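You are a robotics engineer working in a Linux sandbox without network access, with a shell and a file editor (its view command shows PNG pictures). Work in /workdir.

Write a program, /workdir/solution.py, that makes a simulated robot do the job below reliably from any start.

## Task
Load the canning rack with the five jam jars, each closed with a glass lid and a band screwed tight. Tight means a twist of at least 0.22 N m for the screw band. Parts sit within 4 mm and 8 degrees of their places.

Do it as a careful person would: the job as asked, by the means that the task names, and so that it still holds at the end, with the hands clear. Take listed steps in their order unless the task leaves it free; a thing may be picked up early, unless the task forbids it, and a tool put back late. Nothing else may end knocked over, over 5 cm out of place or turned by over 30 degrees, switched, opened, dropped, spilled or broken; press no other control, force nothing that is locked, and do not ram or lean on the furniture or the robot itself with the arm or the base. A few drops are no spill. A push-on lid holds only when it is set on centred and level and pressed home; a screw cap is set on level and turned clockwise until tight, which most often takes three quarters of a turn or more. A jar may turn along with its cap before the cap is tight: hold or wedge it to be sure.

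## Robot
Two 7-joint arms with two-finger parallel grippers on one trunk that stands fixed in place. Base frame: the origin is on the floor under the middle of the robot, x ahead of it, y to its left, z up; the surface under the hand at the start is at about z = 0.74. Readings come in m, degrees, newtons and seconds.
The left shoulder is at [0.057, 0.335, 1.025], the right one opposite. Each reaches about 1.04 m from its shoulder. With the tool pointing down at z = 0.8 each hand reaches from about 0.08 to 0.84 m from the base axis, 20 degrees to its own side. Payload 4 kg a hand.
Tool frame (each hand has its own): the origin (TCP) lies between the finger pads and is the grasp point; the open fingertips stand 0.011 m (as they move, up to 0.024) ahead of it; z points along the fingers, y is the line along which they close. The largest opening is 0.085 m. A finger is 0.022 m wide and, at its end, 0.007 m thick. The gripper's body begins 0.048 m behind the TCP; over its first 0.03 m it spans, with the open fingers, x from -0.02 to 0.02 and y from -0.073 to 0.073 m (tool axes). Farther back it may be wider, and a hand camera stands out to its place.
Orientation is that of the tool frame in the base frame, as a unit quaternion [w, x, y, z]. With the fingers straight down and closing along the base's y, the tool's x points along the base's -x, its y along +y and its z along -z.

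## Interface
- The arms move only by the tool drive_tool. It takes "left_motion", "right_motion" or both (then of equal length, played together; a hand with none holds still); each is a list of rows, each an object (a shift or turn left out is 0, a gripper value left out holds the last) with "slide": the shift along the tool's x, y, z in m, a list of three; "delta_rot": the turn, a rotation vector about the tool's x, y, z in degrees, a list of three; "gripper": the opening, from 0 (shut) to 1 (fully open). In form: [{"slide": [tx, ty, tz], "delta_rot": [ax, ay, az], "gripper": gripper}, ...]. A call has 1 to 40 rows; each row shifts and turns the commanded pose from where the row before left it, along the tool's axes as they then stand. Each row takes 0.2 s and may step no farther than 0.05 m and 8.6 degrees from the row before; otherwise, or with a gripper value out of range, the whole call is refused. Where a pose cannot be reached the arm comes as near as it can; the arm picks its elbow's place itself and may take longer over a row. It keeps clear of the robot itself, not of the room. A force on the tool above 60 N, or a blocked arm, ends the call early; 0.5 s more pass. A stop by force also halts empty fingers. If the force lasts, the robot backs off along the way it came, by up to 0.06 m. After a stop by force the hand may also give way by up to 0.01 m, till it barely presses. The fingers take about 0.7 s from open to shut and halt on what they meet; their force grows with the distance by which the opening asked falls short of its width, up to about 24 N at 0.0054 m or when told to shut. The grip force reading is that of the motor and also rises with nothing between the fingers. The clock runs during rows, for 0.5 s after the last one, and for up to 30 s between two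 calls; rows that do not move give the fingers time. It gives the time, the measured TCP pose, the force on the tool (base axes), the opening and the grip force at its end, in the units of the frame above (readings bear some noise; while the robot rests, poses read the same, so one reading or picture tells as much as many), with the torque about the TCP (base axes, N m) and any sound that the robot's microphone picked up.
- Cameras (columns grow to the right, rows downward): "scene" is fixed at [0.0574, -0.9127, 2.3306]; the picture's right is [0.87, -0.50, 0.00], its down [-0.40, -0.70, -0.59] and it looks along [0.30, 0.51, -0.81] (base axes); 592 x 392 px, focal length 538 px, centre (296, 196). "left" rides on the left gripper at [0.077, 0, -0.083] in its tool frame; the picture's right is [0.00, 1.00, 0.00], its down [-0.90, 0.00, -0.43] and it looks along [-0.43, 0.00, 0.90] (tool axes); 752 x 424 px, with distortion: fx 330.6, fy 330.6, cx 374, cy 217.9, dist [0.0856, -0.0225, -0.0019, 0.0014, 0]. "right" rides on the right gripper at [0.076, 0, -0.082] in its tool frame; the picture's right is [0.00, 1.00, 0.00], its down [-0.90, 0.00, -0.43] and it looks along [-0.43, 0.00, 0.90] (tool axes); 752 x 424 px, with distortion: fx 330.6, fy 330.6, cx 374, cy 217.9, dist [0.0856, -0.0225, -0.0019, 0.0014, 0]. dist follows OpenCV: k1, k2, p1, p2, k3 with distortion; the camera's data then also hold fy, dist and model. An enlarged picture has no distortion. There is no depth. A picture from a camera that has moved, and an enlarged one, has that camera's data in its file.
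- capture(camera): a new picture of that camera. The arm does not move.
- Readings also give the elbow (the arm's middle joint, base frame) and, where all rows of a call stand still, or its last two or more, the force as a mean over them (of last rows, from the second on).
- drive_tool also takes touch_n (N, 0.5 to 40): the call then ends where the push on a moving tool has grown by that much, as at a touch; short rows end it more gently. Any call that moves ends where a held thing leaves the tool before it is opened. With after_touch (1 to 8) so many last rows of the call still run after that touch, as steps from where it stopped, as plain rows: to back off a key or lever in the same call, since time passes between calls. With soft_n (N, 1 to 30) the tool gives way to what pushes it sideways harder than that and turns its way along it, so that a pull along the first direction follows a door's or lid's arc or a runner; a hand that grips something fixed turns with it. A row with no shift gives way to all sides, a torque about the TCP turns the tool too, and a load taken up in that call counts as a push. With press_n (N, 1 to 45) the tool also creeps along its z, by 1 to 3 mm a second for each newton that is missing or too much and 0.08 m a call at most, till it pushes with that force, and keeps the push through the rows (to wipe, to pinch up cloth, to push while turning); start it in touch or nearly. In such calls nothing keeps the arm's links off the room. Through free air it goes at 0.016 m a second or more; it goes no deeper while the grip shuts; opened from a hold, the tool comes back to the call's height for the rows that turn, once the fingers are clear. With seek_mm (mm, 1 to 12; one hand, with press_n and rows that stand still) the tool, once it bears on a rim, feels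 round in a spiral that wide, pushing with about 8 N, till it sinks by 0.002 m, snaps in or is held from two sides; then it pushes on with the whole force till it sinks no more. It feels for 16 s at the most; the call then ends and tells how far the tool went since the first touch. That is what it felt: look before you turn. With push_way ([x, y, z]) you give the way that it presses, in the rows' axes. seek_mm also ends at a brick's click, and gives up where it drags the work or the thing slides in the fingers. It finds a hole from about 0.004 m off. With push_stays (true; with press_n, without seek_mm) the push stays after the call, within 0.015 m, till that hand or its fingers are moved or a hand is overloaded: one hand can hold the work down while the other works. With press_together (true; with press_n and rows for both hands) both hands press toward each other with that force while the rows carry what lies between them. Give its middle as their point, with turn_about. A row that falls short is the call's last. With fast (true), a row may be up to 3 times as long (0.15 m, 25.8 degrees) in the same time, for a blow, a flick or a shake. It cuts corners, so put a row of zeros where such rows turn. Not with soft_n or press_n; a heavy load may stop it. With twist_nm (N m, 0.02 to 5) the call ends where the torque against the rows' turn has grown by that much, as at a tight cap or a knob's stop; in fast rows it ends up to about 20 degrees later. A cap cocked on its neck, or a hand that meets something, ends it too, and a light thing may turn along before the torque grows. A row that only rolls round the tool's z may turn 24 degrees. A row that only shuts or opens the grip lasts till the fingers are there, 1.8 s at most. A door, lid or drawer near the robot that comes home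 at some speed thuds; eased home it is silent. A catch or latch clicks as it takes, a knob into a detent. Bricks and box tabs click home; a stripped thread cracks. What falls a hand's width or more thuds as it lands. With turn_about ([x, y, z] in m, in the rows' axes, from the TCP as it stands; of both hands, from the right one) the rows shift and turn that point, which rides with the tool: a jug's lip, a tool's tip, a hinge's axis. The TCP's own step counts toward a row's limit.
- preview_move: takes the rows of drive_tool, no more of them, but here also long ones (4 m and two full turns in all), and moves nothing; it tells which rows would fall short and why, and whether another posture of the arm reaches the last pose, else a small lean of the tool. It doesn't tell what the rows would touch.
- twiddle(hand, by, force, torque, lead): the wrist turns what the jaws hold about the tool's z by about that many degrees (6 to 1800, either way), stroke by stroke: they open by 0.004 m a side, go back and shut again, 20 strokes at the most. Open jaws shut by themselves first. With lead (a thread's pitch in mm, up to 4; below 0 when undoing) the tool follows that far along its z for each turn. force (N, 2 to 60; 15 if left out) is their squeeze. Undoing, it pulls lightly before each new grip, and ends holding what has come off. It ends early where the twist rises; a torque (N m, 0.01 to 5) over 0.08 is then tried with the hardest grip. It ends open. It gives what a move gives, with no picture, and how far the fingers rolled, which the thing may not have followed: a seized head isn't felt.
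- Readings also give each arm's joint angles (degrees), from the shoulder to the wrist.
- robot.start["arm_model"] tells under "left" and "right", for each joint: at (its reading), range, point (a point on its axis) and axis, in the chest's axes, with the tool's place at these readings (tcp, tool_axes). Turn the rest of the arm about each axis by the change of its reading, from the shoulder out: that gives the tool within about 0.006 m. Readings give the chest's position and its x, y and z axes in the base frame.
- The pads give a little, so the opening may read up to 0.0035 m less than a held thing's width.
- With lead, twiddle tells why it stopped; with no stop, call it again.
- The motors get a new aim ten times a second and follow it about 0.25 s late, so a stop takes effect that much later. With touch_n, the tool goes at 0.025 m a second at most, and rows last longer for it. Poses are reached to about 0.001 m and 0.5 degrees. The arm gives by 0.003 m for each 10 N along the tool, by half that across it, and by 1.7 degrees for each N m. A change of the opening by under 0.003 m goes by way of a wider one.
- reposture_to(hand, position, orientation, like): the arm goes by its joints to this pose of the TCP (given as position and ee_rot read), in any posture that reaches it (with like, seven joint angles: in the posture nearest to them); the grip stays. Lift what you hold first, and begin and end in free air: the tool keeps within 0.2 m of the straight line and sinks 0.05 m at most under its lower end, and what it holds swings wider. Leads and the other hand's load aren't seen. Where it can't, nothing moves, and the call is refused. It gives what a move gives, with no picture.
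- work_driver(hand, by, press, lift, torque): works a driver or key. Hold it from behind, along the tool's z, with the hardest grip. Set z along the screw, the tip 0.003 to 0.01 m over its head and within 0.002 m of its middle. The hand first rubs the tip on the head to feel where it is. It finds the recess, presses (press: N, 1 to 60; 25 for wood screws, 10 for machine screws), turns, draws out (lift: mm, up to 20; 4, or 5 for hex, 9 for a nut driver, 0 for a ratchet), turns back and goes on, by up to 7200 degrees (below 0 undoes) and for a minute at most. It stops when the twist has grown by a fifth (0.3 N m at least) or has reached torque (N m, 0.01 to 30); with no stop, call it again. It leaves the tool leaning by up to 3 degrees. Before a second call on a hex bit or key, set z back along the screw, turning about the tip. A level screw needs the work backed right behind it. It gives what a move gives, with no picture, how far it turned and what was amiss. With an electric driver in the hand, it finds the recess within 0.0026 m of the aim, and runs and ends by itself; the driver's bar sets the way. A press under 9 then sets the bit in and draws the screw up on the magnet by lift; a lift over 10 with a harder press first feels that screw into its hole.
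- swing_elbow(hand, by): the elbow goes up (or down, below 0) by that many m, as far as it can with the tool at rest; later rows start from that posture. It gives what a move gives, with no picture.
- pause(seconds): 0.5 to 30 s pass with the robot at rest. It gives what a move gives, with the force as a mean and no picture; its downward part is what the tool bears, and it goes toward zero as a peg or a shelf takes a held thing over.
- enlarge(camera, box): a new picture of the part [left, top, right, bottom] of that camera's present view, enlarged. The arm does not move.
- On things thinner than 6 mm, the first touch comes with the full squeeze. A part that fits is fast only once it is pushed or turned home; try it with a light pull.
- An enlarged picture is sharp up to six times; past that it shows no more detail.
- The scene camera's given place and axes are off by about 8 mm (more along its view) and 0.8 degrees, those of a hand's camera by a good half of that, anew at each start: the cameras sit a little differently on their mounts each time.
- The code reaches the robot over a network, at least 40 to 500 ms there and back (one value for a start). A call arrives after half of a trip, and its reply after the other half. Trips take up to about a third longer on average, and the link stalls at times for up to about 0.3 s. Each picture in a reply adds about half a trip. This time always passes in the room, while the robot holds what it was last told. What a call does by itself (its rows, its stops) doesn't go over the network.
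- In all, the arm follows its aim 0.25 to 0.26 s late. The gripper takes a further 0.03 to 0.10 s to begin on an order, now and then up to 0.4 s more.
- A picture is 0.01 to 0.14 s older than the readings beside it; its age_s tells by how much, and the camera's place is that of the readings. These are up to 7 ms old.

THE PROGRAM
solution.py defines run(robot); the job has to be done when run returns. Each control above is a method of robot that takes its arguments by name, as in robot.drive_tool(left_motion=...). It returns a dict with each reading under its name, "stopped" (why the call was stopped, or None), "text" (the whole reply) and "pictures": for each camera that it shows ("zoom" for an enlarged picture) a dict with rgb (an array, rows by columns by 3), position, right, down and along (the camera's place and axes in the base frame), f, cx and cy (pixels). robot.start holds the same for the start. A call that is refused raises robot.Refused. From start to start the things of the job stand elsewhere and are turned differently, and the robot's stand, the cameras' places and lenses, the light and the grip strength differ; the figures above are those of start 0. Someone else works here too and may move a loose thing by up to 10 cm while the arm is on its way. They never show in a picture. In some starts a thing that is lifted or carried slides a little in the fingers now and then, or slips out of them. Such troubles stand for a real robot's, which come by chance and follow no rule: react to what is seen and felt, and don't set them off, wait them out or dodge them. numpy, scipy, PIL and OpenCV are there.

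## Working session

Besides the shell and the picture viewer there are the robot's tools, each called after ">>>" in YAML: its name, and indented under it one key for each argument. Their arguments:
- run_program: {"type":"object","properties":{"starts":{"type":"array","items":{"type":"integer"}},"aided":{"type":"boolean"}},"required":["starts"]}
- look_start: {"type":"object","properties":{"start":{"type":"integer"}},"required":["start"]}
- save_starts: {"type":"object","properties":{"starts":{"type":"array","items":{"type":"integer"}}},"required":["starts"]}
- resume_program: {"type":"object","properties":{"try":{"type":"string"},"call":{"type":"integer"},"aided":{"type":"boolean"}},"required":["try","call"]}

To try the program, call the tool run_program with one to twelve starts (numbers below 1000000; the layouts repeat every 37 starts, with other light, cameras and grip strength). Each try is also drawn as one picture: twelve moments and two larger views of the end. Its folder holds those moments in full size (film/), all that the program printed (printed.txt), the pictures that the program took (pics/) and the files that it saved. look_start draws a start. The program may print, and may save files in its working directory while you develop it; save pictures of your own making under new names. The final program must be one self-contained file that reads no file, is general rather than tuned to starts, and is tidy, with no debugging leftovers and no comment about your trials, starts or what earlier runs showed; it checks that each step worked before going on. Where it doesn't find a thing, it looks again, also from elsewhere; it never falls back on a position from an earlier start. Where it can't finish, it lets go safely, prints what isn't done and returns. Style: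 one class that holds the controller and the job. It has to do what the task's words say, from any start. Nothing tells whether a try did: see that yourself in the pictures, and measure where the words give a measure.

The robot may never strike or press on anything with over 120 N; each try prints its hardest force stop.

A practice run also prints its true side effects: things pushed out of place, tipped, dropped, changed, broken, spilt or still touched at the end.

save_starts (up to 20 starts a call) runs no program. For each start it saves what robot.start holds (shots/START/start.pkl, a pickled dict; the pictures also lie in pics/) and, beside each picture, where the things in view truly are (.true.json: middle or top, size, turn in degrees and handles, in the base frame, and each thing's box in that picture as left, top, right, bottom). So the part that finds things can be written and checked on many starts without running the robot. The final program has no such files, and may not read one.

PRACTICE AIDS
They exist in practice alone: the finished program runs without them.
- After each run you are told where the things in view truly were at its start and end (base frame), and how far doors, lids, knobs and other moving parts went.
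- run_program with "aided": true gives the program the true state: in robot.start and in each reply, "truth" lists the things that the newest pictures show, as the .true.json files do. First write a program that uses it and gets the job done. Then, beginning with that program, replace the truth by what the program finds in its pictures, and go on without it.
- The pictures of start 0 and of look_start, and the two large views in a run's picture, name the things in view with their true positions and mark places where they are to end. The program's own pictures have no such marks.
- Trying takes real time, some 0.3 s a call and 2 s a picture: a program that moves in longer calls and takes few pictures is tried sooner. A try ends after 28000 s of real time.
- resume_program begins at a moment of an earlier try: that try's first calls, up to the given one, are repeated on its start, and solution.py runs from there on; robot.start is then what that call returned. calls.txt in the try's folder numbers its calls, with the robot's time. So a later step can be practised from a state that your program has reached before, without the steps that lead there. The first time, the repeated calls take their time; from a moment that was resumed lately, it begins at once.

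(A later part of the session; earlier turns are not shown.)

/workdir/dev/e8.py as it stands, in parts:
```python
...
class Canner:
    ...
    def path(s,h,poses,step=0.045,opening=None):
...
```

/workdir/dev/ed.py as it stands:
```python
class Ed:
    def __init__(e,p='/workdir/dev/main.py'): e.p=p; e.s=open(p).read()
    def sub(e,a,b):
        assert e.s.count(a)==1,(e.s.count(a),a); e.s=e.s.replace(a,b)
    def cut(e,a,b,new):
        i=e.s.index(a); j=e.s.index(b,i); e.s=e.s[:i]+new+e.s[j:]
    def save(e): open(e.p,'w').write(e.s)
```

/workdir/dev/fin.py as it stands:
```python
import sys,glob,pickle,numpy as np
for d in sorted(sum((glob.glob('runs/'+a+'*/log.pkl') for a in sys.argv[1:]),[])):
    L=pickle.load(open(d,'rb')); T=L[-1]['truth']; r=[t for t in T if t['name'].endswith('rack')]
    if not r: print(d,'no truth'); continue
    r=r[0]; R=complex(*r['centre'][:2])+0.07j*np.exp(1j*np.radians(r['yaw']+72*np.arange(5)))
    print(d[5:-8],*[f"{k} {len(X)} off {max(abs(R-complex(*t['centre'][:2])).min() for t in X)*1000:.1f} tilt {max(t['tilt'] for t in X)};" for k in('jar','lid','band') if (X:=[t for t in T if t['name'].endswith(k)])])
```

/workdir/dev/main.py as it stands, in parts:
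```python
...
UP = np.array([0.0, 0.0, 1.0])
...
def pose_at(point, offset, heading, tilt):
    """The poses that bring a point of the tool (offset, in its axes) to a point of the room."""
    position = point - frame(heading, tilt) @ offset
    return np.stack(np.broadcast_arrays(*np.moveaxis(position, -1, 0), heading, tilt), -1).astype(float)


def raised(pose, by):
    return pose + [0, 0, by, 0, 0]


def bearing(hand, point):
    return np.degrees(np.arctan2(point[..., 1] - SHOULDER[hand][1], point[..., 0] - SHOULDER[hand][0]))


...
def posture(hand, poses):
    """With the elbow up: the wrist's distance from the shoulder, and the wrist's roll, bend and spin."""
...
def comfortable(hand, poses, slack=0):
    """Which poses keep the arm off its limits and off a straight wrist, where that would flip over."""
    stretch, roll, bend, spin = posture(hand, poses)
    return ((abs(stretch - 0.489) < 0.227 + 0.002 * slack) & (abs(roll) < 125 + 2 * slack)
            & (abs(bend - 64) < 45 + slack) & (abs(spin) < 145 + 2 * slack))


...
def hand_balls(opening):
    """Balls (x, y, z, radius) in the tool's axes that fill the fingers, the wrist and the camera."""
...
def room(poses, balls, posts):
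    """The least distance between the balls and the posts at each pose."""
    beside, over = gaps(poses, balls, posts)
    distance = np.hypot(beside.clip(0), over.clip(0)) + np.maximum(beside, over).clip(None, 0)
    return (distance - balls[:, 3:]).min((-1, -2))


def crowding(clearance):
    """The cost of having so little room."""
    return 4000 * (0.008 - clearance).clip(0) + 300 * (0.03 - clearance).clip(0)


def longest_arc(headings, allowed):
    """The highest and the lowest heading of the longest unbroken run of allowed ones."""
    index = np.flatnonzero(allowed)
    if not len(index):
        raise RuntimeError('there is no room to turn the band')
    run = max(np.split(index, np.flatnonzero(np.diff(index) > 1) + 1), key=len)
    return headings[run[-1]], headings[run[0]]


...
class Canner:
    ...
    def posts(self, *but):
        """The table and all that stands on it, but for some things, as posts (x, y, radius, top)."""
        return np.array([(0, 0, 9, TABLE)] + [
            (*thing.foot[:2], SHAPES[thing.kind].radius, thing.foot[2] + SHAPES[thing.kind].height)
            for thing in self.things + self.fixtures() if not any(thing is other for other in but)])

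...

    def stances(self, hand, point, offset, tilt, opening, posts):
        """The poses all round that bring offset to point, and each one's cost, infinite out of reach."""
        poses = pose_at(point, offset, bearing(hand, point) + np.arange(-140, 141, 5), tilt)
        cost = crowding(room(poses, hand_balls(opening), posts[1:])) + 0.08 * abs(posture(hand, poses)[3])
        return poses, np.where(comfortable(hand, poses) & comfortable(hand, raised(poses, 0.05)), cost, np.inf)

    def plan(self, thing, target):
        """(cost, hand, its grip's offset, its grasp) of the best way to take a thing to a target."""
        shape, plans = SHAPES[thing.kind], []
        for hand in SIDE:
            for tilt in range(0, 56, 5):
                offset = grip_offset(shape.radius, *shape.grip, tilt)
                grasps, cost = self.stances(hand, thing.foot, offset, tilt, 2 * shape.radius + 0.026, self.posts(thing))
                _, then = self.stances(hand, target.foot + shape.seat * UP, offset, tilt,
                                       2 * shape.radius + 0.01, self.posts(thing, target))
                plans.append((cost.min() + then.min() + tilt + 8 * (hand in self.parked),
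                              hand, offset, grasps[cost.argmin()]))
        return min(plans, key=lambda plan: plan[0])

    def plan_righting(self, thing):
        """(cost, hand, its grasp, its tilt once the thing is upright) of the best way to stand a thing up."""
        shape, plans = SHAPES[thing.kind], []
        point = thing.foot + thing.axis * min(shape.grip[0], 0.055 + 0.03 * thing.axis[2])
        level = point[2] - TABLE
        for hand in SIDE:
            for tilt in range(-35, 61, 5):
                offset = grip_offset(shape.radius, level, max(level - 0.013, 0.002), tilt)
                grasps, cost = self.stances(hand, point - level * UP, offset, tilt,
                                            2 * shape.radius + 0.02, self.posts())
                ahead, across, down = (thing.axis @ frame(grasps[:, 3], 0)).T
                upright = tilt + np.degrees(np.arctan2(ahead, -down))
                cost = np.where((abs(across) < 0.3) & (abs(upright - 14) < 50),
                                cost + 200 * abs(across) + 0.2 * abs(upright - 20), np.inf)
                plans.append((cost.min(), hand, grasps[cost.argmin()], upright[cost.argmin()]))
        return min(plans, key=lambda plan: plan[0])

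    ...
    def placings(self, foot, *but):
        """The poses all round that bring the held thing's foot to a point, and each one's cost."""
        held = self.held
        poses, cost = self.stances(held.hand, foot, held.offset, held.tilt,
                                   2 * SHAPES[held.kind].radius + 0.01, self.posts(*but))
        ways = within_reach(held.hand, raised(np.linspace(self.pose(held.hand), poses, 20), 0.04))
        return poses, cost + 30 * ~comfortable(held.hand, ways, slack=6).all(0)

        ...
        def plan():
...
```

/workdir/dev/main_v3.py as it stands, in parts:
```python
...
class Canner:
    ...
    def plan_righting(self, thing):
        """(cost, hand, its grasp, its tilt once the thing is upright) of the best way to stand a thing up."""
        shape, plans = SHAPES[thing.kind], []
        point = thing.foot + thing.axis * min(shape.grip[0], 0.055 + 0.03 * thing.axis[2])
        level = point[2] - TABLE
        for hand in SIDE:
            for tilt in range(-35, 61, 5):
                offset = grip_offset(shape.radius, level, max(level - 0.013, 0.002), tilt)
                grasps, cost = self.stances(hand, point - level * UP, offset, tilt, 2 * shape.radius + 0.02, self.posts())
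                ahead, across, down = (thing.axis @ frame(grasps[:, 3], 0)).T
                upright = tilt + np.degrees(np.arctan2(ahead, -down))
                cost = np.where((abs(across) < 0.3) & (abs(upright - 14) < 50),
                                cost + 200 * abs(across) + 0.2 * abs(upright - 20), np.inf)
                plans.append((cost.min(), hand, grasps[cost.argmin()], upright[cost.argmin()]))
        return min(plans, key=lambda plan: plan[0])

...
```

```bash
cd /workdir && python - <<'E'
import sys; sys.path.insert(0,'dev')
from ed import Ed
e=Ed('dev/main.py')
e.cut('    def stances(self','    def plan(self, thing','')
e.sub('def longest_arc(','''def stances(hand, point, offset, tilt, opening, posts):
    """The poses all round that bring offset to point, and each one's cost, infinite out of reach."""
    poses = pose_at(point, offset, bearing(hand, point) + np.arange(-140, 141, 5), tilt)
    cost = crowding(room(poses, hand_balls(opening), posts[1:])) + 0.08 * abs(posture(hand, poses)[3])
    return poses, np.where(comfortable(hand, poses) & comfortable(hand, raised(poses, 0.05)), cost, np.inf)


def longest_arc(''')
e.sub('''self.stances(hand, target.foot + shape.seat * UP, offset, tilt,
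                                       2 *''','''stances(hand, target.foot + shape.seat * UP, offset, tilt,
                                  2 *''')
e.sub('''self.stances(hand, point - level * UP, offset, tilt,
                                            2 *''','''stances(hand, point - level * UP, offset, tilt, 2 *''')
e.sub('''self.stances(held.hand, foot, held.offset, held.tilt,
                                   2 *''','''stances(held.hand, foot, held.offset, held.tilt,
                              2 *''')
e.s=e.s.replace('self.stances(','stances(')
e.save()
E
awk 'length>120{print FILENAME": "FNR": "length}' dev/main.py; grep -n 'stances(' dev/main.py; cat dev/main.py dev/tail.py > solution.py; python -c "import solution"
```

```text
490:def stances(hand, point, offset, tilt, opening, posts):
858:                grasps, cost = stances(hand, thing.foot, offset, tilt, 2 * shape.radius + 0.026, self.posts(thing))
859:                _, then = stances(hand, target.foot + shape.seat * UP, offset, tilt,
873:                grasps, cost = stances(hand, point - level * UP, offset, tilt, 2 * shape.radius + 0.02, self.posts())
947:        poses, cost = stances(held.hand, foot, held.offset, held.tilt,
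1136:            poses, costs = stances(hand, jar.foot, offset, 0, 0.07, self.posts(jar))
```

>>> run_program:
  starts: [18,19,20,21,22,24,25,26,27]
  aided: true

```text
start 18: the program ran to its end; ended at 1149 s after 558 calls; force stops 0; side effects: none; picture: runs/024_start18/film.png
truly, at the start (base frame, m): canning rack middle [0.646, 0.145, 0.757], turned -177.0 degrees; apricot jam jar middle [0.84, 0.378, 0.783], turned 108.0 degrees; glass jar lid middle [0.784, -0.025, 0.748], turned -37.0 degrees; apricot jam jar middle [0.414, 0.211, 0.783], turned 158.0 degrees; glass jar lid middle [0.472, -0.363, 0.748], turned 20.0 degrees; apricot jam jar middle [0.512, 0.456, 0.783], turned -94.0 degrees; glass jar lid middle [0.353, -0.013, 0.748], turned -64.0 degrees; apricot jam jar middle [0.663, 0.37, 0.783], turned -130.0 degrees; glass jar lid middle [0.468, 0.079, 0.748], turned -156.0 degrees; apricot jam jar middle [0.442, 0.343, 0.783], turned 66.0 degrees; glass jar lid middle [0.407, -0.193, 0.748], turned 168.0 degrees; screw band middle [0.57, -0.052, 0.752], turned 49.0 degrees; screw band middle [0.642, -0.358, 0.752], turned -94.0 degrees; screw band middle [0.665, -0.046, 0.752], turned -82.0 degrees; screw band middle [0.498, -0.234, 0.752], turned 45.0 degrees; screw band middle [0.612, -0.26, 0.752], turned -101.0 degrees
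truly, at the end (base frame, m): canning rack middle [0.646, 0.145, 0.757], turned -177.0 degrees; apricot jam jar middle [0.579, 0.121, 0.788], turned 67.0 degrees; glass jar lid middle [0.578, 0.121, 0.832], turned -62.0 degrees; apricot jam jar middle [0.683, 0.205, 0.788], turned 118.0 degrees; glass jar lid middle [0.603, 0.201, 0.832], turned 68.0 degrees; apricot jam jar middle [0.602, 0.201, 0.788], turned -147.0 degrees; glass jar lid middle [0.684, 0.205, 0.832], turned -72.0 degrees; apricot jam jar middle [0.714, 0.127, 0.788], turned -169.0 degrees; glass jar lid middle [0.714, 0.128, 0.832], turned -159.0 degrees; apricot jam jar middle [0.648, 0.076, 0.788], turned 1.0 degrees; glass jar lid middle [0.649, 0.076, 0.832], turned 155.0 degrees; screw band middle [0.714, 0.127, 0.831], turned 92.0 degrees; screw band middle [0.579, 0.121, 0.831], turned -53.0 degrees; screw band middle [0.683, 0.205, 0.831], turned -72.0 degrees; screw band middle [0.648, 0.076, 0.831], turned 63.0 degrees; screw band middle [0.602, 0.201, 0.831], turned 6.0 degrees
201  0.833  21.0809  1.4525] dz 1.8 err [0.1 0.2 1.8] tilt 0 yaw -53.0 [0.0, -0.4, -2.7]
554 1139.6 locate ring True [0.6491 0.0761 0.745 ] err [-0.1  1.   0. ] tilt 0 yaw -177.0
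556 1143.0 locate ring True [0.6493 0.0761 0.745 ] err [0.1 1.1 0. ] tilt 0 yaw -177.0
556 1143.0 inspect_rack [True, True, True, True, True]
Done: five jars are closed tight and stand in the rack.
                                                                                                                                                                                                                                                                                                                                                                                                                                                                                                                                                                                                                                                                                                                                                                                                                                                                                                                                                                                                                                                                                                                                                                                                                                                                                                                                                                                                                                                                                                                                                                                                                                                                                                                                                                                                                                                                                                                                                                                                                                                                                                                                                                                     rss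 260 cpu 23 left 0

start 19: the program ran to its end; ended at 1038 s after 547 calls; force stops 0; side effects: none; picture: runs/024_start19/film.png
truly, at the start (base frame, m): canning rack middle [0.669, -0.013, 0.757], turned -92.0 degrees; apricot jam jar middle [0.762, 0.171, 0.783], turned 25.0 degrees; glass jar lid middle [0.668, 0.154, 0.748], turned -48.0 degrees; apricot jam jar middle [0.567, 0.256, 0.783], turned -14.0 degrees; glass jar lid middle [0.822, -0.11, 0.748], turned -102.0 degrees; apricot jam jar middle [0.479, 0.33, 0.783], turned -141.0 degrees; glass jar lid middle [0.474, -0.363, 0.748], turned 29.0 degrees; apricot jam jar middle [0.695, 0.307, 0.783], turned 72.0 degrees; glass jar lid middle [0.442, -0.119, 0.748], turned 65.0 degrees; apricot jam jar middle [0.426, 0.103, 0.783], turned 91.0 degrees; glass jar lid middle [0.563, -0.459, 0.748], turned 125.0 degrees; screw band middle [0.695, -0.285, 0.752], turned 26.0 degrees; screw band middle [0.67, -0.201, 0.752], turned -96.0 degrees; screw band middle [0.788, -0.27, 0.752], turned 71.0 degrees; screw band middle [0.548, -0.215, 0.752], turned 42.0 degrees; screw band middle [0.72, -0.447, 0.752], turned 93.0 degrees
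truly, at the end (base frame, m): canning rack middle [0.669, -0.013, 0.757], turned -92.0 degrees; glass jar lid middle [0.691, 0.052, 0.832], turned -35.0 degrees; apricot jam jar middle [0.611, -0.053, 0.788], turned 153.0 degrees; glass jar lid middle [0.687, -0.081, 0.832], turned -76.0 degrees; glass jar lid middle [0.74, -0.016, 0.832], turned 92.0 degrees; apricot jam jar middle [0.738, -0.016, 0.788], turned 100.0 degrees; screw band middle [0.687, -0.08, 0.831], turned -154.0 degrees; screw band middle [0.692, 0.053, 0.831], turned 27.0 degrees; screw band middle [0.738, -0.016, 0.831], turned 129.0 degrees
19.3 move touch True [0.1, 0.2, -3.2] short 10.1
539 1020.1 put closed jar [ 0.6115 -0.0521  0.8339 31.9899  0.    ] dz 0.1 err [1.4 0.9 0.1] tilt 0 yaw 121.0 [-0.9, 0.5, -2.1]
545 1032.1 locate ring True [ 0.7394 -0.0144  0.745 ] err [0.4 0.7 0. ] tilt 0 yaw -92.0
545 1032.1 inspect_rack [True, True, True, True, True]
Done: five jars are closed tight and stand in the rack.
                                                                                                                                                                                                                                                                                                                                                                                                                                                                                                                                                                                                                                                                                                                                                                                                                                                                                                                                                                                                                                                                                                                                                                                                                                                                                                                                                                                                                                                     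                                                                                                                                                                                                                                                                                                                                                                                                                                                                                                                                                                                                                                                                                                                                rss 261 cpu 23 left 0

start 20: the program ran to its end; ended at 730 s after 396 calls; force stops 0; side effects: none; picture: runs/024_start20/film.png
truly, at the start (base frame, m): canning rack middle [0.608, 0.036, 0.757], turned -89.0 degrees; apricot jam jar middle [0.388, 0.087, 0.783], turned -40.0 degrees; glass jar lid middle [0.412, -0.369, 0.748], turned 23.0 degrees; apricot jam jar middle [0.656, 0.303, 0.783], turned 156.0 degrees; glass jar lid middle [0.733, -0.288, 0.748], turned -134.0 degrees; apricot jam jar middle [0.337, 0.263, 0.783], turned 166.0 degrees; glass jar lid middle [0.804, -0.158, 0.748], turned -107.0 degrees; apricot jam jar middle [0.594, 0.514, 0.783], turned -153.0 degrees; glass jar lid middle [0.764, -0.071, 0.748], turned -16.0 degrees; apricot jam jar middle [0.44, 0.207, 0.783], turned -70.0 degrees; glass jar lid middle [0.655, -0.463, 0.748], turned 66.0 degrees; screw band middle [0.529, -0.167, 0.752], turned -177.0 degrees; screw band middle [0.553, -0.281, 0.752], turned -74.0 degrees; screw band middle [0.44, -0.114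, 0.752], turned -26.0 degrees; screw band middle [0.781, 0.119, 0.752], turned -1.0 degrees; screw band middle [0.671, -0.15, 0.752], turned -3.0 degrees
truly, at the end (base frame, m): canning rack middle [0.608, 0.036, 0.757], turned -89.0 degrees; apricot jam jar middle [0.388, 0.087, 0.783], turned -40.0 degrees; glass jar lid middle [0.412, -0.369, 0.748], turned 23.0 degrees; apricot jam jar middle [0.656, 0.303, 0.783], turned 156.0 degrees; glass jar lid middle [0.733, -0.288, 0.748], turned -134.0 degrees; apricot jam jar middle [0.337, 0.263, 0.783], turned 166.0 degrees; glass jar lid middle [0.804, -0.158, 0.748], turned -107.0 degrees; apricot jam jar middle [0.594, 0.514, 0.783], turned -153.0 degrees; glass jar lid middle [0.764, -0.071, 0.748], turned -16.0 degrees; apricot jam jar middle [0.44, 0.207, 0.783], turned -70.0 degrees; glass jar lid middle [0.655, -0.463, 0.748], turned 66.0 degrees; screw band middle [0.529, -0.167, 0.752], turned -177.0 degrees; screw band middle [0.553, -0.281, 0.752], turned -74.0 degrees; screw band middle [0.679, 0.48, 0.752], turned -22.0 degrees; screw band middle [0.781, 0.119, 0.752], turned -1.0 degrees; screw band middle [0.671, -0.15, 0.752], turned -3.0 degrees
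.8   0. ] tilt 0 yaw -153.0
384 707.6 locate lidded jar False [0.5876 0.5032 0.74  ] err [ -6.4 -10.8   0. ] tilt 0 yaw -153.0
At 707.6 s: the lidded jar is not where it was
386 712.8 check_grip 0 [-0.0005 -0.      0.0245] 0.0 err [0.2 0.3 0.5] tilt 0 yaw -22.0
391 722.6 move touch True [0.3, -0.5, 0.4] short 16.9
Not done: 5 of the five jars are not closed and in the rack.
                                                                                                                                                                                                                                                                                                                                                                                                                                                                                                                                                                                                                                                                                                                                                                                                                                                                                                                                                                                                                                                                                                                                                                                                                                                                                                                                                                                                                                                                                                                                                                                                                                                                                                                                                                                                                                                                                                                                                                                                                                                                                                       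                                                                              rss 268 cpu 38 left 5

start 21: the program ran to its end; ended at 1048 s after 579 calls; force stops 0; side effects: none; picture: runs/024_start21/film.png
truly, at the start (base frame, m): canning rack middle [0.705, 0.149, 0.757], turned -84.0 degrees; apricot jam jar middle [0.514, 0.213, 0.783], turned -109.0 degrees; glass jar lid middle [0.529, 0.081, 0.748], turned 31.0 degrees; apricot jam jar middle [0.604, 0.319, 0.783], turned 99.0 degrees; glass jar lid middle [0.719, -0.062, 0.748], turned 88.0 degrees; apricot jam jar middle [0.716, 0.37, 0.783], turned -100.0 degrees; glass jar lid middle [0.619, -0.242, 0.748], turned -47.0 degrees; apricot jam jar middle [0.817, 0.344, 0.783], turned 14.0 degrees; glass jar lid middle [0.846, -0.177, 0.748], turned 149.0 degrees; apricot jam jar middle [0.43, 0.357, 0.783], turned 59.0 degrees; glass jar lid middle [0.415, -0.169, 0.748], turned -95.0 degrees; screw band middle [0.586, -0.036, 0.752], turned -22.0 degrees; screw band middle [0.381, -0.031, 0.752], turned 85.0 degrees; screw band middle [0.82, -0.031, 0.752], turned -146.0 degrees; screw band middle [0.759, -0.172, 0.752], turned -171.0 degrees; screw band middle [0.788, -0.314, 0.752], turned -141.0 degrees
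truly, at the end (base frame, m): canning rack middle [0.705, 0.149, 0.757], turned -84.0 degrees; apricot jam jar middle [0.733, 0.086, 0.788], turned -173.0 degrees; glass jar lid middle [0.773, 0.158, 0.832], turned 55.0 degrees; apricot jam jar middle [0.774, 0.157, 0.788], turned 99.0 degrees; glass jar lid middle [0.653, 0.103, 0.832], turned 93.0 degrees; apricot jam jar middle [0.718, 0.218, 0.788], turned -144.0 degrees; glass jar lid middle [0.719, 0.219, 0.832], turned -10.0 degrees; apricot jam jar middle [0.644, 0.185, 0.788], turned -38.0 degrees; glass jar lid middle [0.643, 0.185, 0.832], turned 155.0 degrees; apricot jam jar middle [0.654, 0.103, 0.788], turned 14.0 degrees; glass jar lid middle [0.733, 0.085, 0.832], turned -120.0 degrees; screw band middle [0.733, 0.086, 0.831], turned -26.0 degrees; screw band middle [0.774, 0.157, 0.831], turned 173.0 degrees; screw band middle [0.644, 0.185, 0.831], turned 91.0 degrees; screw band middle [0.718, 0.218, 0.831], turned -97.0 degrees; screw band middle [0.654, 0.103, 0.831], turned -74.0 degrees
e touch True [1.3, -1.9, -2.0] short 12.7
571 1031.8 put closed jar [  0.6405   0.1866   0.8328 -29.3567   0.2926] dz 2.9 err [ 2.3 -0.3  2.9] tilt 1 yaw 91.0 [1.9, -2.6, -3.7]
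577 1042.5 locate ring True [0.774  0.1572 0.745 ] err [-0.6  0.5  0. ] tilt 0 yaw -84.0
577 1042.5 inspect_rack [True, True, True, True, True]
Done: five jars are closed tight and stand in the rack.
                                                                                                                                                                                                                                                                                                                                                                                                                                                                                                                                                                                                                                                                                                                                                                                                                                                                                                                                                                                                                                                                                                                                                                                                                                                                                                                                                                                                                                                                                                                                                                                                                                                                                                                                                                                                                                                                                                                                                                                                                                                                                                                                                                                     rss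 267 cpu 24 left 0

start 22: the program ran to its end; ended at 1041 s after 594 calls; force stops 0; side effects: none; picture: runs/024_start22/film.png
truly, at the start (base frame, m): canning rack middle [0.514, 0.082, 0.757], turned -10.0 degrees; apricot jam jar middle [0.755, 0.268, 0.783], turned -147.0 degrees; glass jar lid middle [0.809, -0.117, 0.748], turned 5.0 degrees; apricot jam jar middle [0.646, 0.282, 0.783], turned 143.0 degrees; glass jar lid middle [0.427, -0.187, 0.748], turned 63.0 degrees; apricot jam jar middle [0.401, 0.28, 0.783], turned -167.0 degrees; glass jar lid middle [0.596, -0.21, 0.748], turned -88.0 degrees; apricot jam jar middle [0.795, 0.173, 0.783], turned -11.0 degrees; glass jar lid middle [0.641, -0.091, 0.748], turned 170.0 degrees; apricot jam jar middle [0.711, 0.407, 0.783], turned 9.0 degrees; glass jar lid middle [0.6, -0.342, 0.748], turned -11.0 degrees; screw band middle [0.485, -0.482, 0.752], turned -49.0 degrees; screw band middle [0.703, -0.308, 0.752], turned -3.0 degrees; screw band middle [0.755, -0.198, 0.752], turned -158.0 degrees; screw band middle [0.695, 0.095, 0.752], turned 27.0 degrees; screw band middle [0.728, -0.395, 0.752], turned 61.0 degrees
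truly, at the end (base frame, m): canning rack middle [0.514, 0.082, 0.757], turned -10.0 degrees; apricot jam jar middle [0.464, 0.032, 0.788], turned 144.0 degrees; glass jar lid middle [0.452, 0.112, 0.832], turned 31.0 degrees; apricot jam jar middle [0.544, 0.019, 0.788], turned 78.0 degrees; glass jar lid middle [0.583, 0.091, 0.832], turned 35.0 degrees; apricot jam jar middle [0.582, 0.092, 0.788], turned 119.0 degrees; glass jar lid middle [0.528, 0.15, 0.832], turned -11.0 degrees; apricot jam jar middle [0.452, 0.113, 0.788], turned -109.0 degrees; glass jar lid middle [0.544, 0.02, 0.832], turned 166.0 degrees; apricot jam jar middle [0.527, 0.149, 0.788], turned 5.0 degrees; glass jar lid middle [0.465, 0.032, 0.832], turned -17.0 degrees; screw band middle [0.544, 0.019, 0.831], turned 30.0 degrees; screw band middle [0.527, 0.149, 0.831], turned 166.0 degrees; screw band middle [0.452, 0.113, 0.831], turned -86.0 degrees; screw band middle [0.582, 0.092, 0.831], turned 6.0 degrees; screw band middle [0.464, 0.032, 0.831], turned 102.0 degrees
3.8 move touch True [0.1, -0.1, -3.1] short 12.3
586 1024.5 put closed jar [ 0.451   0.1119  0.8327 58.6205  0.0871] dz 2.5 err [1.9 2.6 2.5] tilt 1 yaw -87.0 [-0.5, 3.4, -3.4]
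592 1035.5 locate ring True [0.5255 0.1499 0.745 ] err [-0.7 -1.   0. ] tilt 0 yaw -10.0
592 1035.5 inspect_rack [True, True, True, True, True]
Done: five jars are closed tight and stand in the rack.
                                                                                                                                                                                                                                                                                                                                                                                                                                                                                                                                                                                                                                                                                                                                                                                                                                                                                                                                                                                                                                                                                                                                                                                                                                                                                                                                                                                                                                                                                                                                                                                                                                                                                                                                                                                                                                                                                                                                                                                                                                                                                                                                                                                     rss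 269 cpu 24 left 0

start 24: the program ran to its end; ended at 1186 s after 623 calls; force stops 0; side effects: none; picture: runs/024_start24/film.png
truly, at the start (base frame, m): canning rack middle [0.61, 0.15, 0.757], turned -90.0 degrees; apricot jam jar middle [0.788, 0.477, 0.783], turned 109.0 degrees; glass jar lid middle [0.558, -0.231, 0.748], turned -166.0 degrees; apricot jam jar middle [0.474, 0.318, 0.783], turned -14.0 degrees; glass jar lid middle [0.584, -0.02, 0.748], turned 110.0 degrees; apricot jam jar middle [0.669, 0.508, 0.783], turned 149.0 degrees; glass jar lid middle [0.361, -0.023, 0.748], turned -44.0 degrees; apricot jam jar middle [0.553, 0.569, 0.783], turned 111.0 degrees; glass jar lid middle [0.649, 0.344, 0.748], turned -57.0 degrees; apricot jam jar middle [0.725, 0.308, 0.783], turned -90.0 degrees; glass jar lid middle [0.537, -0.369, 0.748], turned 88.0 degrees; screw band middle [0.683, -0.104, 0.752], turned 88.0 degrees; screw band middle [0.331, -0.148, 0.752], turned 42.0 degrees; screw band middle [0.724, -0.023, 0.752], turned -80.0 degrees; screw band middle [0.447, 0.194, 0.752], turned -124.0 degrees; screw band middle [0.77, 0.076, 0.752], turned -14.0 degrees
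truly, at the end (base frame, m): canning rack middle [0.61, 0.15, 0.757], turned -90.0 degrees; apricot jam jar middle [0.552, 0.11, 0.788], turned 18.0 degrees; glass jar lid middle [0.553, 0.191, 0.832], turned -154.0 degrees; apricot jam jar middle [0.632, 0.219, 0.788], turned 157.0 degrees; glass jar lid middle [0.633, 0.219, 0.832], turned -47.0 degrees; apricot jam jar middle [0.631, 0.084, 0.788], turned 51.0 degrees; glass jar lid middle [0.682, 0.151, 0.832], turned -50.0 degrees; apricot jam jar middle [0.552, 0.191, 0.788], turned 30.0 degrees; glass jar lid middle [0.63, 0.084, 0.832], turned -146.0 degrees; apricot jam jar middle [0.681, 0.151, 0.788], turned -142.0 degrees; glass jar lid middle [0.554, 0.11, 0.832], turned 96.0 degrees; screw band middle [0.631, 0.084, 0.831], turned 107.0 degrees; screw band middle [0.632, 0.219, 0.831], turned -61.0 degrees; screw band middle [0.552, 0.191, 0.831], turned -38.0 degrees; screw band middle [0.681, 0.151, 0.831], turned -103.0 degrees; screw band middle [0.552, 0.11, 0.831], turned -38.0 degrees
.5 move touch True [-1.1, -0.3, -2.2] short 10.0
615 1168.4 put closed jar [ 0.5523  0.1089  0.8326 36.8605  0.    ] dz -0.1 err [-1.  -0.9 -0.1] tilt 1 yaw -38.0 [0.2, 0.0, -2.7]
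621 1180.5 locate ring True [0.6807 0.1507 0.745 ] err [0.7 0.8 0. ] tilt 0 yaw -90.0
621 1180.5 inspect_rack [True, True, True, True, True]
Done: five jars are closed tight and stand in the rack.
                                                                                                                                                                                                                                                                                                                                                                                                                                                                                                                                                                                                                                                                                                                                                                                                                                                                                                                                                                                                                                                                                                                                                                                                                                                                                                                                                                                                                                                                                                                                                                                                                                                                                                                                                                                                                                                                                                                                                                                                                                                                                                                                                                                     rss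 274 cpu 34 left 0

start 25: the program ran to its end; ended at 1204 s after 640 calls; force stops 0; side effects: none; picture: runs/024_start25/film.png
truly, at the start (base frame, m): canning rack middle [0.66, 0.0, 0.757], turned -90.0 degrees; apricot jam jar middle [0.631, 0.207, 0.783], turned 111.0 degrees; glass jar lid middle [0.823, -0.107, 0.748], turned 95.0 degrees; apricot jam jar middle [0.766, 0.246, 0.783], turned 33.0 degrees; glass jar lid middle [0.367, -0.265, 0.748], turned 86.0 degrees; apricot jam jar middle [0.76, 0.418, 0.783], turned 38.0 degrees; glass jar lid middle [0.881, -0.321, 0.748], turned 27.0 degrees; apricot jam jar middle [0.639, 0.353, 0.783], turned -52.0 degrees; glass jar lid middle [0.479, -0.045, 0.748], turned -43.0 degrees; apricot jam jar middle [0.664, 0.497, 0.783], turned -160.0 degrees; glass jar lid middle [0.57, -0.211, 0.748], turned -170.0 degrees; screw band middle [0.604, -0.356, 0.752], turned -135.0 degrees; screw band middle [0.697, -0.408, 0.752], turned -104.0 degrees; screw band middle [0.494, 0.136, 0.752], turned 102.0 degrees; screw band middle [0.795, -0.206, 0.752], turned 29.0 degrees; screw band middle [0.702, -0.236, 0.752], turned 110.0 degrees
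truly, at the end (base frame, m): canning rack middle [0.66, 0.0, 0.757], turned -90.0 degrees; apricot jam jar middle [0.729, 0.0, 0.788], turned 43.0 degrees; glass jar lid middle [0.602, 0.039, 0.832], turned -24.0 degrees; apricot jam jar middle [0.682, -0.067, 0.788], turned -29.0 degrees; glass jar lid middle [0.681, -0.067, 0.832], turned 79.0 degrees; apricot jam jar middle [0.602, 0.04, 0.788], turned -154.0 degrees; glass jar lid middle [0.602, -0.042, 0.832], turned 57.0 degrees; apricot jam jar middle [0.682, 0.066, 0.788], turned -102.0 degrees; glass jar lid middle [0.729, 0.001, 0.832], turned -85.0 degrees; apricot jam jar middle [0.602, -0.042, 0.788], turned 121.0 degrees; glass jar lid middle [0.682, 0.066, 0.832], turned -151.0 degrees; screw band middle [0.682, 0.066, 0.831], turned -57.0 degrees; screw band middle [0.602, 0.04, 0.831], turned -168.0 degrees; screw band middle [0.729, 0.0, 0.831], turned 86.0 degrees; screw band middle [0.602, -0.042, 0.831], turned 70.0 degrees; screw band middle [0.682, -0.067, 0.831], turned 153.0 degrees
.4 move touch True [0.1, -0.3, -1.7] short 12.2
632 1186.2 put closed jar [ 0.6016 -0.0423  0.833  33.2722  0.1009] dz 2.3 err [2.6 1.2 2.3] tilt 0 yaw 70.0 [2.0, 1.5, -2.9]
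638 1198.0 locate ring True [ 0.7301 -0.0008  0.745 ] err [ 0.1 -0.8  0. ] tilt 0 yaw -90.0
638 1198.0 inspect_rack [True, True, True, True, True]
Done: five jars are closed tight and stand in the rack.
                                                                                                                                                                                                                                                                                                                                                                                                                                                                                                                                                                                                                                                                                                                                                                                                                                                                                                                                                                                                                                                                                                                                                                                                                                                                                                                                                                                                                                                                                                                                                                                                                                                                                                                                                                                                                                                                                                                                                                                                                                                                                                                                                                                     rss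 297 cpu 35 left 0

start 26: the program ran to its end; ended at 1083 s after 543 calls; force stops 0; side effects: none; picture: runs/024_start26/film.png
truly, at the start (base frame, m): canning rack middle [0.657, 0.107, 0.757], turned -88.0 degrees; apricot jam jar middle [0.42, 0.283, 0.783], turned 100.0 degrees; glass jar lid middle [0.574, -0.07, 0.748], turned 63.0 degrees; apricot jam jar middle [0.527, 0.536, 0.783], turned -3.0 degrees; glass jar lid middle [0.617, -0.284, 0.748], turned -100.0 degrees; apricot jam jar middle [0.531, 0.31, 0.783], turned 135.0 degrees; glass jar lid middle [0.885, -0.216, 0.748], turned -27.0 degrees; apricot jam jar middle [0.759, 0.402, 0.783], turned -36.0 degrees; glass jar lid middle [0.476, 0.185, 0.748], turned -81.0 degrees; apricot jam jar middle [0.732, 0.274, 0.783], turned -137.0 degrees; glass jar lid middle [0.632, -0.166, 0.748], turned -110.0 degrees; screw band middle [0.466, -0.4, 0.752], turned 20.0 degrees; screw band middle [0.663, -0.075, 0.752], turned 172.0 degrees; screw band middle [0.811, -0.109, 0.752], turned -179.0 degrees; screw band middle [0.769, -0.191, 0.752], turned -93.0 degrees; screw band middle [0.706, -0.34, 0.752], turned -1.0 degrees
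truly, at the end (base frame, m): canning rack middle [0.657, 0.107, 0.757], turned -88.0 degrees; apricot jam jar middle [0.677, 0.175, 0.788], turned 66.0 degrees; glass jar lid middle [0.725, 0.109, 0.832], turned 65.0 degrees; apricot jam jar middle [0.601, 0.063, 0.788], turned -137.0 degrees; glass jar lid middle [0.601, 0.063, 0.832], turned -135.0 degrees; apricot jam jar middle [0.68, 0.042, 0.788], turned 148.0 degrees; glass jar lid middle [0.599, 0.145, 0.832], turned -5.0 degrees; apricot jam jar middle [0.599, 0.145, 0.788], turned -74.0 degrees; glass jar lid middle [0.679, 0.042, 0.832], turned -52.0 degrees; apricot jam jar middle [0.726, 0.11, 0.788], turned -164.0 degrees; glass jar lid middle [0.676, 0.176, 0.832], turned -86.0 degrees; screw band middle [0.726, 0.11, 0.831], turned 128.0 degrees; screw band middle [0.68, 0.042, 0.831], turned -93.0 degrees; screw band middle [0.599, 0.145, 0.831], turned -112.0 degrees; screw band middle [0.601, 0.063, 0.831], turned -103.0 degrees; screw band middle [0.677, 0.175, 0.831], turned 80.0 degrees
65.2 move touch True [0.2, -0.6, -1.7] short 9.9
535 1066.8 put closed jar [ 0.5995  0.145   0.834  61.5063 10.    ] dz 0.0 err [-0.1 -0.3  0. ] tilt 0 yaw -112.0 [0.0, 0.0, -2.1]
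541 1078.1 locate ring True [0.728  0.1098 0.745 ] err [1.  0.7 0. ] tilt 0 yaw -88.0
541 1078.1 inspect_rack [True, True, True, True, True]
Done: five jars are closed tight and stand in the rack.
                                                                                                                                                                                                                                                                                                                                                                                                                                                                                                                                                                                                                                                                                                                                                                                                                                                                                                                                                                                                                                                                                                                                                                                                                                                                                                                                                                                                                                                                                                                                                                                                                                                                                                                                                                                                                                                                                                                                                                                                                                                                                                                                                                                     rss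 261 cpu 23 left 0

start 27: the program ran to its end; ended at 1304 s after 693 calls; force stops 0; side effects: none; picture: runs/024_start27/film.png
truly, at the start (base frame, m): canning rack middle [0.684, 0.144, 0.757], turned -178.0 degrees; apricot jam jar middle [0.452, 0.09, 0.783], turned -1.0 degrees; glass jar lid middle [0.637, -0.271, 0.748], turned -1.0 degrees; apricot jam jar middle [0.585, 0.411, 0.783], turned 22.0 degrees; glass jar lid middle [0.545, -0.096, 0.748], turned -28.0 degrees; apricot jam jar middle [0.45, 0.29, 0.783], turned 34.0 degrees; glass jar lid middle [0.384, -0.364, 0.748], turned 25.0 degrees; apricot jam jar middle [0.696, 0.328, 0.783], turned 79.0 degrees; glass jar lid middle [0.471, 0.201, 0.748], turned 82.0 degrees; apricot jam jar middle [0.67, 0.48, 0.783], turned -4.0 degrees; glass jar lid middle [0.533, -0.377, 0.748], turned -132.0 degrees; screw band middle [0.312, -0.135, 0.752], turned 169.0 degrees; screw band middle [0.467, -0.184, 0.752], turned -52.0 degrees; screw band middle [0.648, -0.15, 0.752], turned -63.0 degrees; screw band middle [0.715, -0.03, 0.752], turned 10.0 degrees; screw band middle [0.872, -0.156, 0.752], turned -31.0 degrees
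truly, at the end (base frame, m): canning rack middle [0.685, 0.144, 0.757], turned -178.0 degrees; apricot jam jar middle [0.737, 0.115, 0.798], turned -23.0 degrees; glass jar lid middle [0.602, 0.008, 0.827], turned 165.0 degrees; glass jar lid middle [0.711, 0.1, 0.83], turned -29.0 degrees; apricot jam jar middle [0.601, 0.007, 0.783], turned 133.0 degrees; glass jar lid middle [0.384, -0.364, 0.748], turned 25.0 degrees; apricot jam jar middle [0.724, 0.202, 0.788], turned 22.0 degrees; glass jar lid middle [0.725, 0.203, 0.832], turned 72.0 degrees; apricot jam jar middle [0.67, 0.48, 0.783], turned -4.0 degrees; screw band middle [0.724, 0.202, 0.831], turned -145.0 degrees; screw band middle [0.711, 0.1, 0.829], turned -11.0 degrees; screw band middle [0.601, 0.007, 0.826], turned 134.0 degrees; screw band middle [0.715, -0.03, 0.752], turned 10.0 degrees; screw band middle [0.872, -0.156, 0.752], turned -31.0 degrees
in row 9 (left hand): the held thing left the tool; the commanded pose is now the measured one'] [11.4, 61.1, -17.0, 23.5, 10.9, 87.2, 24.1] [-76.8, 29.2, -58.0, 98.3, 26.3, 67.7, 11.7]
Not done: 4 of the five jars are not closed and in the rack.
A jar was not found standing on the table.
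A lid was not found standing on the table.
A band was not found standing on the table.
                                                                                                                                                                                                                                                                                                                                                                                                                                                                                                                                                                                                                                                                                                                                                                                                                                                                                                                                                                                                                                                                                                                                                                                                                                                                                                                                                                                                                                                                                                                                                                                                                                                                                                                                                                                                                                                                                                                                                                                                                                                                                                                                                                                     rss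 396 cpu 73 left 4
```

```bash
cd /workdir && python dev/sm.py 024 | cut -c1-210 | grep -v "^   ! .*left the tool" | awk '/start20/{f=1} /start21/{f=0} !f' ; python dev/fin.py 024; head -12 runs/024_start20/printed.txt | cut -c1-420
```

```text
## runs/024_start18
211 465.5 check_grip 4 [-0.0016 -0.      0.0858] 1.5 err [-0.9  1.3  1.3] tilt 0 yaw -72.0
321 674.0 check_grip 4 [-0.0097  0.      0.0868] 6.4 err [-2.3 -0.3  1.1] tilt 0 yaw 63.0
541 1116.1 check_grip 4 [-0.0004  0.      0.0862] 1.5 err [-1.7 -0.9  1.2] tilt 0 yaw -52.0
{'jar': (0.8, 1.4), 'lid': (0.9, 1.7), 'band': (0.6, 1.1), 'lidded': (1.2, 1.7), 'closed': (0.9, 2.1), 'ring': (1.0, 1.2)}
twist [(1, 0.54), (1, 0.43), (1, 0.58), (1, 0.42), (1, 0.45)]
dz {'lid': [0.9, 1.4, 0.9, 0.7, 0.1], 'band': [-0.3, -0.5, -0.4, 0.9, 0.7], 'closed': [-0.2, 1.2, 0.9, 0.3, 1.8]}
## runs/024_start19
264 491.1 move touch True [0.7, -1.1, -0.3] short 15.0
{'lid': (1.2, 1.6), 'jar': (1.0, 1.4), 'band': (0.7, 1.1), 'lidded': (0.7, 1.5), 'closed': (0.9, 1.5), 'ring': (0.8, 1.1)}
twist [(1, 0.42), (1, 0.52), (5, 0.53), (1, 0.45), (1, 0.49)]
dz {'lid': [0.6, 1.2, 1.2, 1.3, 0.8], 'band': [-0.6, -0.3, 6.4, -0.2, -0.3], 'closed': [-0.1, 0.0, -0.2, -0.0, 0.1]}
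## runs/024_start21
{'jar': (1.1, 1.7), 'lid': (1.0, 1.6), 'band': (1.0, 2.1), 'lidded': (1.1, 1.6), 'closed': (1.0, 2.1), 'ring': (1.1, 1.6)}
twist [(1, 0.53), (1, 0.44), (1, 0.51), (1, 0.42), (1, 0.49)]
dz {'lid': [1.1, 1.1, 1.5, 0.3, 0.1], 'band': [-0.5, -0.6, -0.1, -0.5, -0.1], 'closed': [-0.1, 0.0, 1.9, -0.0, 2.9]}
## runs/024_start22
161 275.0 locate lid True [ 0.6854 -0.0726  0.74  ] err [-6.6 -2.6  0. ] tilt 0 yaw 171.0
358 623.0 check_grip 4 [-0.0025  0.      0.0868] 1.7 err [ 0.4 -2.3  1.4] tilt 0 yaw 166.0
579 1015.6 check_grip 4 [0.0031 0.     0.0854] 0.1 err [0.9 2.6 2.6] tilt 0 yaw -87.0
{'jar': (0.8, 1.4), 'lid': (1.2, 7.1), 'band': (0.6, 1.3), 'lidded': (0.5, 0.7), 'closed': (0.6, 0.9), 'ring': (0.7, 1.2)}
twist [(1, 0.5), (1, 0.42), (1, 0.47), (1, 0.47), (1, 0.44)]
dz {'lid': [2.4, 1.2, 1.3, 0.7, -0.1], 'band': [-1.0, -0.9, -0.3, -0.6, -0.5], 'closed': [0.2, 0.2, 1.3, 0.4, 2.5]}
## runs/024_start24
34 64.5 take_stock 14 [('jar', 0.82), ('jar', 0.8), ('jar', 
207 370.2 move touch True [0.1, 0.4, 0.6] short 15.2
216 394.9 locate closed jar True [0.4205 0.1413 0.746 ] err [-2.5  0.3  2. ] tilt 0 yaw -67.0
At 903.1 s: the ring is out of reach
491 935.3 take_stock 4 [('closed jar', 0.92), ('jar', 0.83),
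502 955.9 check_grip 4 [ 0.0044 -0.      0.0859] -0.3 err [ 3.4 -1.3  2.9] tilt 0 yaw -38.0
{'jar': (0.7, 1.4), 'lid': (0.8, 1.2), 'band': (0.8, 1.6), 'lidded': (1.5, 1.9), 'closed': (1.3, 2.5), 'ring': (0.9, 1.1)}
twist [(1, 0.44), (3, 0.43), (1, 0.47), (1, 0.46), (1, 0.53)]
dz {'lid': [1.4, 1.5, 1.9, 1.8, 2.1], 'band': [-0.4, 5.3, -0.5, 0.8, -0.2], 'closed': [0.2, 0.3, 0.3, 3.7, -0.1]}
## runs/024_start25
344 670.4 move touch True [-0.8, -1.0, -2.6] short 17.7
382 732.5 move touch True [-0.3, 0.8, 0.3] short 22.8
391 741.7 move touch True [-0.2, -0.7, -0.7] short 22.7
402 752.5 move touch True [0.8, -0.5, 0.5] short 22.0
411 761.6 move touch True [0.5, 0.0, -0.2] short 23.0
420 771.0 move touch True [0.4, -0.9, 0.7] short 15.4
467 894.0 check_grip 4 [-0.013   0.      0.0916] 5.5 err [-12.3  -5.5  -3.2] tilt 0 yaw 168.0
471 899.5 move touch True [-0.4, -1.1, -1.6] short 33.9
At 901.4 s: the closed jar does not go down at the ring
495 937.7 take_stock 4 [('jar', 0.84), ('lidded jar', 0.59),
512 964.8 take_stock 4 [('jar', 0.85), ('closed jar', 0.84),
541 1011.2 check_grip 4 [-0.0014  0.      0.0627] -0.1 err [-0.7  1.5 -2.9] tilt 0 yaw 157.0
546 1017.6 move touch True [0.3, -0.7, -2.3] short 17.5
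628 1180.2 check_grip 4 [ 0.0026 -0.      0.0858] 0.1 err [2.5 0.7 2.5] tilt 0 yaw 70.0
{'jar': (0.9, 1.6), 'lid': (1.2, 2.0), 'band': (0.9, 1.5), 'lidded': (0.7, 1.2), 'closed': (0.7, 1.4), 'ring': (0.7, 1.2)}
twist [(1, 0.54), (1, 0.75), (1, 0.58), (3, 0.44), (1, 0.59)]
dz {'lid': [1.4, 1.5, 0.9, 0.1, 0.3], 'band': [-0.5, -0.1, 0.1, 5.4, -0.6], 'closed': [1.8, 0.0, 0.1, 0.2, 2.3]}
## runs/024_start26
232 471.2 check_grip 4 [ 0.0009 -0.      0.0859] 1.3 err [-0.5 -1.2  0.8] tilt 0 yaw -93.0
282 549.7 locate lidded jar True [0.4185 0.1395 0.74  ] err [-2.5 -0.5  0. ] tilt 0 yaw 80.0
{'jar': (1.1, 1.8), 'lid': (0.9, 1.6), 'band': (0.7, 1.0), 'lidded': (1.6, 2.5), 'closed': (1.2, 2.3), 'ring': (1.2, 1.4)}
twist [(1, 0.5), (1, 0.49), (1, 0.41), (1, 0.43), (1, 0.51)]
dz {'lid': [0.6, 0.2, 1.3, 1.1, -0.2], 'band': [-0.6, -0.3, 0.9, 0.1, -0.3], 'closed': [2.9, 2.1, 0.2, 2.3, 0.0]}
## runs/024_start27
34 63.3 take_stock 14 [('jar', 0.8), ('jar', 0.8), ('jar', 0
170 312.4 move touch True [-0.5, 0.2, 0.8] short 13.2
233 448.4 check_grip 4 [-0.0028  0.      0.0863] 1.7 err [-1.8  2.8  1.3] tilt 0 yaw -144.0
At 643.1 s: stopped in row 5 (left hand): the held thing left the tool; the commanded pose is now the measured one
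358 675.1 take_stock 8 [('closed jar', 0.86), ('closed jar',
   ! 372 attempt/load/put/lower drive_tool ['stopped in row 7 (left hand): the arm was blocked (hand on something outside); the commanded pose is now the measured one'] [4.0, 65.6, -42.3, 29.4, 30.2, 82.7, 43.9
At 702.9 s: stopped in row 7 (left hand): the arm was blocked (hand on something outside); the commanded pose is now the measured one
375 706.5 check_grip 4 [-0.014   0.      0.0699] 11.3 err [-1.5  2.5 -1.6] tilt 3 yaw -25.0
395 739.5 take_stock 8 [('closed jar', 0.99), ('closed jar',
   ! 410 attempt/load/put/lower drive_tool ['stopped in row 7 (left hand): the arm was blocked; the commanded pose is now the measured one'] [3.3, 61.9, -38.9, 38.1, 29.8, 75.2, 21.0] [-50.8, 19.5, -17.7, 99.2,
At 768.5 s: stopped in row 7 (left hand): the arm was blocked; the commanded pose is now the measured one
434 807.5 take_stock 8 [('closed jar', 0.99), ('closed jar',
   ! 449 attempt/load/put/lower drive_tool ['stopped in row 7 (left hand): the arm was blocked (hand on something outside); the commanded pose is now the measured one'] [3.3, 62.6, -39.5, 36.4, 29.7, 76.5, 26.8
At 836.9 s: stopped in row 7 (left hand): the arm was blocked (hand on something outside); the commanded pose is now the measured one
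452 841.2 check_grip 4 [-0.0241 -0.      0.0862] 9.9 err [ -8.    3.9 -20.2] tilt 3 yaw -20.0
454 846.8 move touch False [-0.7, 1.3, 0.3] short 0.4
470 873.3 take_stock 8 [('closed jar', 0.98), ('closed jar',
   ! 485 attempt/load/put/lower drive_tool ['stopped in row 7 (left hand): the arm was blocked (hand on something outside); the commanded pose is now the measured one'] [3.8, 60.8, -36.9, 39.9, 28.8, 73.7, 15.6
At 901.6 s: stopped in row 7 (left hand): the arm was blocked (hand on something outside); the commanded pose is now the measured one
508 941.0 take_stock 8 [('closed jar', 0.98), ('closed jar',
   ! 522 attempt/load/put/lower drive_tool ['stopped in row 7 (left hand): the arm was blocked; the commanded pose is now the measured one'] [4.1, 61.5, -37.3, 38.4, 29.3, 74.5, 15.7] [-68.2, 22.6, -41.3, 99.1,
At 968.9 s: stopped in row 7 (left hand): the arm was blocked; the commanded pose is now the measured one
525 972.6 check_grip 4 [-0.014   0.      0.0678] 11.8 err [-1.6  1.4 -0.8] tilt 3 yaw -19.0
546 1009.7 take_stock 8 [('closed jar', 0.99), ('closed jar'
   ! 561 attempt/load/put/lower drive_tool ['stopped in row 7 (left hand): the arm was blocked (hand on something outside); the commanded pose is now the measured one'] [4.5, 62.7, -39.2, 36.1, 30.8, 76.5, 20.6
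At 1037.3 s: stopped in row 7 (left hand): the arm was blocked (hand on something outside); the commanded pose is now the measured one
564 1041.8 check_grip 0 [-0.0164 -0.      0.0888] 10.0 err [ -0.1  -0.6 -22. ] tilt 2 yaw -20.0
569 1050.5 move touch False [-0.1, -0.7, -3.9] short 0.3
586 1080.3 take_stock 8 [('closed jar', 0.99), ('closed jar'
At 1100.5 s: stopped in row 9 (left hand): the held thing left the tool; the commanded pose is now the measured one
608 1123.8 take_stock 7 [('closed jar', 0.85), ('jar', 0.81)
626 1152.5 take_stock 7 [('closed jar', 0.95), ('jar', 0.83)
643 1183.9 take_stock 7 [('closed jar', 0.95), ('jar', 0.83)
650 1206.2 find_fallen jar namespace(kind='closed jar', foot=array([0.6048, 0.025 , 0.7557]), axis=array([0.4656, 0.7049, 0.5351]), score=np.float64(0.9648316750838324))
650 1206.2 plan_righting (np.float64(18.313563112789915), 'left', array([  0.6382,   0.0754,   0.802 ,  55.8937, -10.    ]), np.float64(47.64660226857249))
660 1239.0 check_grip 0 [-0.0512 -0.      0.0553] 47.6 err [-0.2 -0.  -0.1] tilt 5 yaw 134.0
680 1275.6 take_stock 8 [('closed jar', 0.94), ('closed jar'
At 1295.2 s: the band stands too high to be screwed down
Not done: 4 of the five jars are not closed and in the rack.
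{'lid': (0.7, 1.3), 'jar': (0.6, 1.2), 'band': (0.7, 1.0), 'lidded': (1.2, 1.4), 'closed': (0.9, 1.7), 'ring': (1.0, 1.7)}
twist [(1, 0.51), (1, 0.49), (1, 0.44)]
dz {'lid': [0.5, 3.5, 2.6], 'band': [-0.3, -0.6, -0.2], 'closed': [0.1, 2.1]}
024_start18 jar 5 off 2.0 tilt 0; lid 5 off 2.9 tilt 0; band 5 off 2.0 tilt 0;
024_start19 jar 5 off 1.3 tilt 0; lid 5 off 2.1 tilt 0; band 5 off 1.3 tilt 0;
024_start20 jar 5 off 412.5 tilt 0; lid 5 off 433.5 tilt 0; band 5 off 380.4 tilt 0;
024_start21 jar 5 off 1.6 tilt 0; lid 5 off 2.3 tilt 0; band 5 off 1.6 tilt 0;
024_start22 jar 5 off 2.1 tilt 0; lid 5 off 2.9 tilt 0; band 5 off 2.1 tilt 0;
024_start24 jar 5 off 2.5 tilt 0; lid 5 off 2.8 tilt 0; band 5 off 2.5 tilt 0;
024_start25 jar 5 off 1.8 tilt 0; lid 5 off 2.5 tilt 0; band 5 off 1.8 tilt 0;
024_start26 jar 5 off 1.2 tilt 0; lid 5 off 2.1 tilt 0; band 5 off 1.2 tilt 0;
024_start27 jar 5 off 282.2 tilt 0; lid 5 off 532.9 tilt 0; band 5 off 294.9 tilt 0;
23 43.7 calibrate right [-0.0022 -0.0032 -0.0037  0.0003  0.0079  0.0074] [ 0.6075  0.0357 -1.551 ] err [-0.5 -0.3  0. ] tilt 0 yaw -89.0
34 66.6 calibrate left [ 0.0029 -0.0019  0.0036  0.0006  0.0056  0.0019] [ 0.6079  0.037  -1.5522] err [-0.1  1.   0. ] tilt 0 yaw -89.0
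34 66.6 take_stock 13 [('jar', 0.81), ('jar', 0.8), ('jar', 0.78), ('lidded jar', 0.59), ('lidded jar', 0.59), ('lid', 0.89), ('lid', 0.88), ('lid', 0.85), ('band', 0.92), ('band', 0.91), ('band', 0.91), ('band', 0.91), ('band', 0.89)]
37 75.6 locate band True [ 0.4396 -0.1133  0.74  ] err [-0.4  0.7  0. ] tilt 0 yaw -26.0
39 77.7 locate band True [ 0.4784 -0.063   0.74  ] err [-0.6 -0.   0. ] tilt 0 yaw -24.0
42 81.8 locate band True [ 0.4786 -0.0628  0.74  ] err [-0.4  0.2  0. ] tilt 0 yaw -24.0
44 83.7 locate band True [ 0.4789 -0.0633  0.74  ] err [-0.1 -0.3  0. ] tilt 0 yaw -24.0
49 91.2 take_hold left band [ 0.4789 -0.0633  0.7637  6.6342  0.    ] 0.0559 [-0.2, 0.0, 0.1] [53.8, 53.9, 20.1, 78.4, -20.7, 51.3, -35.0] [  0.58   0.    50.16 -49.98]
52 98.5 locate lidded jar False [0.5872 0.5035 0.74  ] err [ -6.8 -10.5   0. ] tilt 0 yaw -153.0
55 101.3 locate lidded jar False [0.5872 0.5035 0.74  ] err [ -6.8 -10.5   0. ] tilt 0 yaw -153.0
58 104.5 locate lidded jar False [0.5872 0.5035 0.74  ] err [ -6.8 -10.5   0. ] tilt 0 yaw -153.0
At 104.5 s: the lidded jar is not where it was
```

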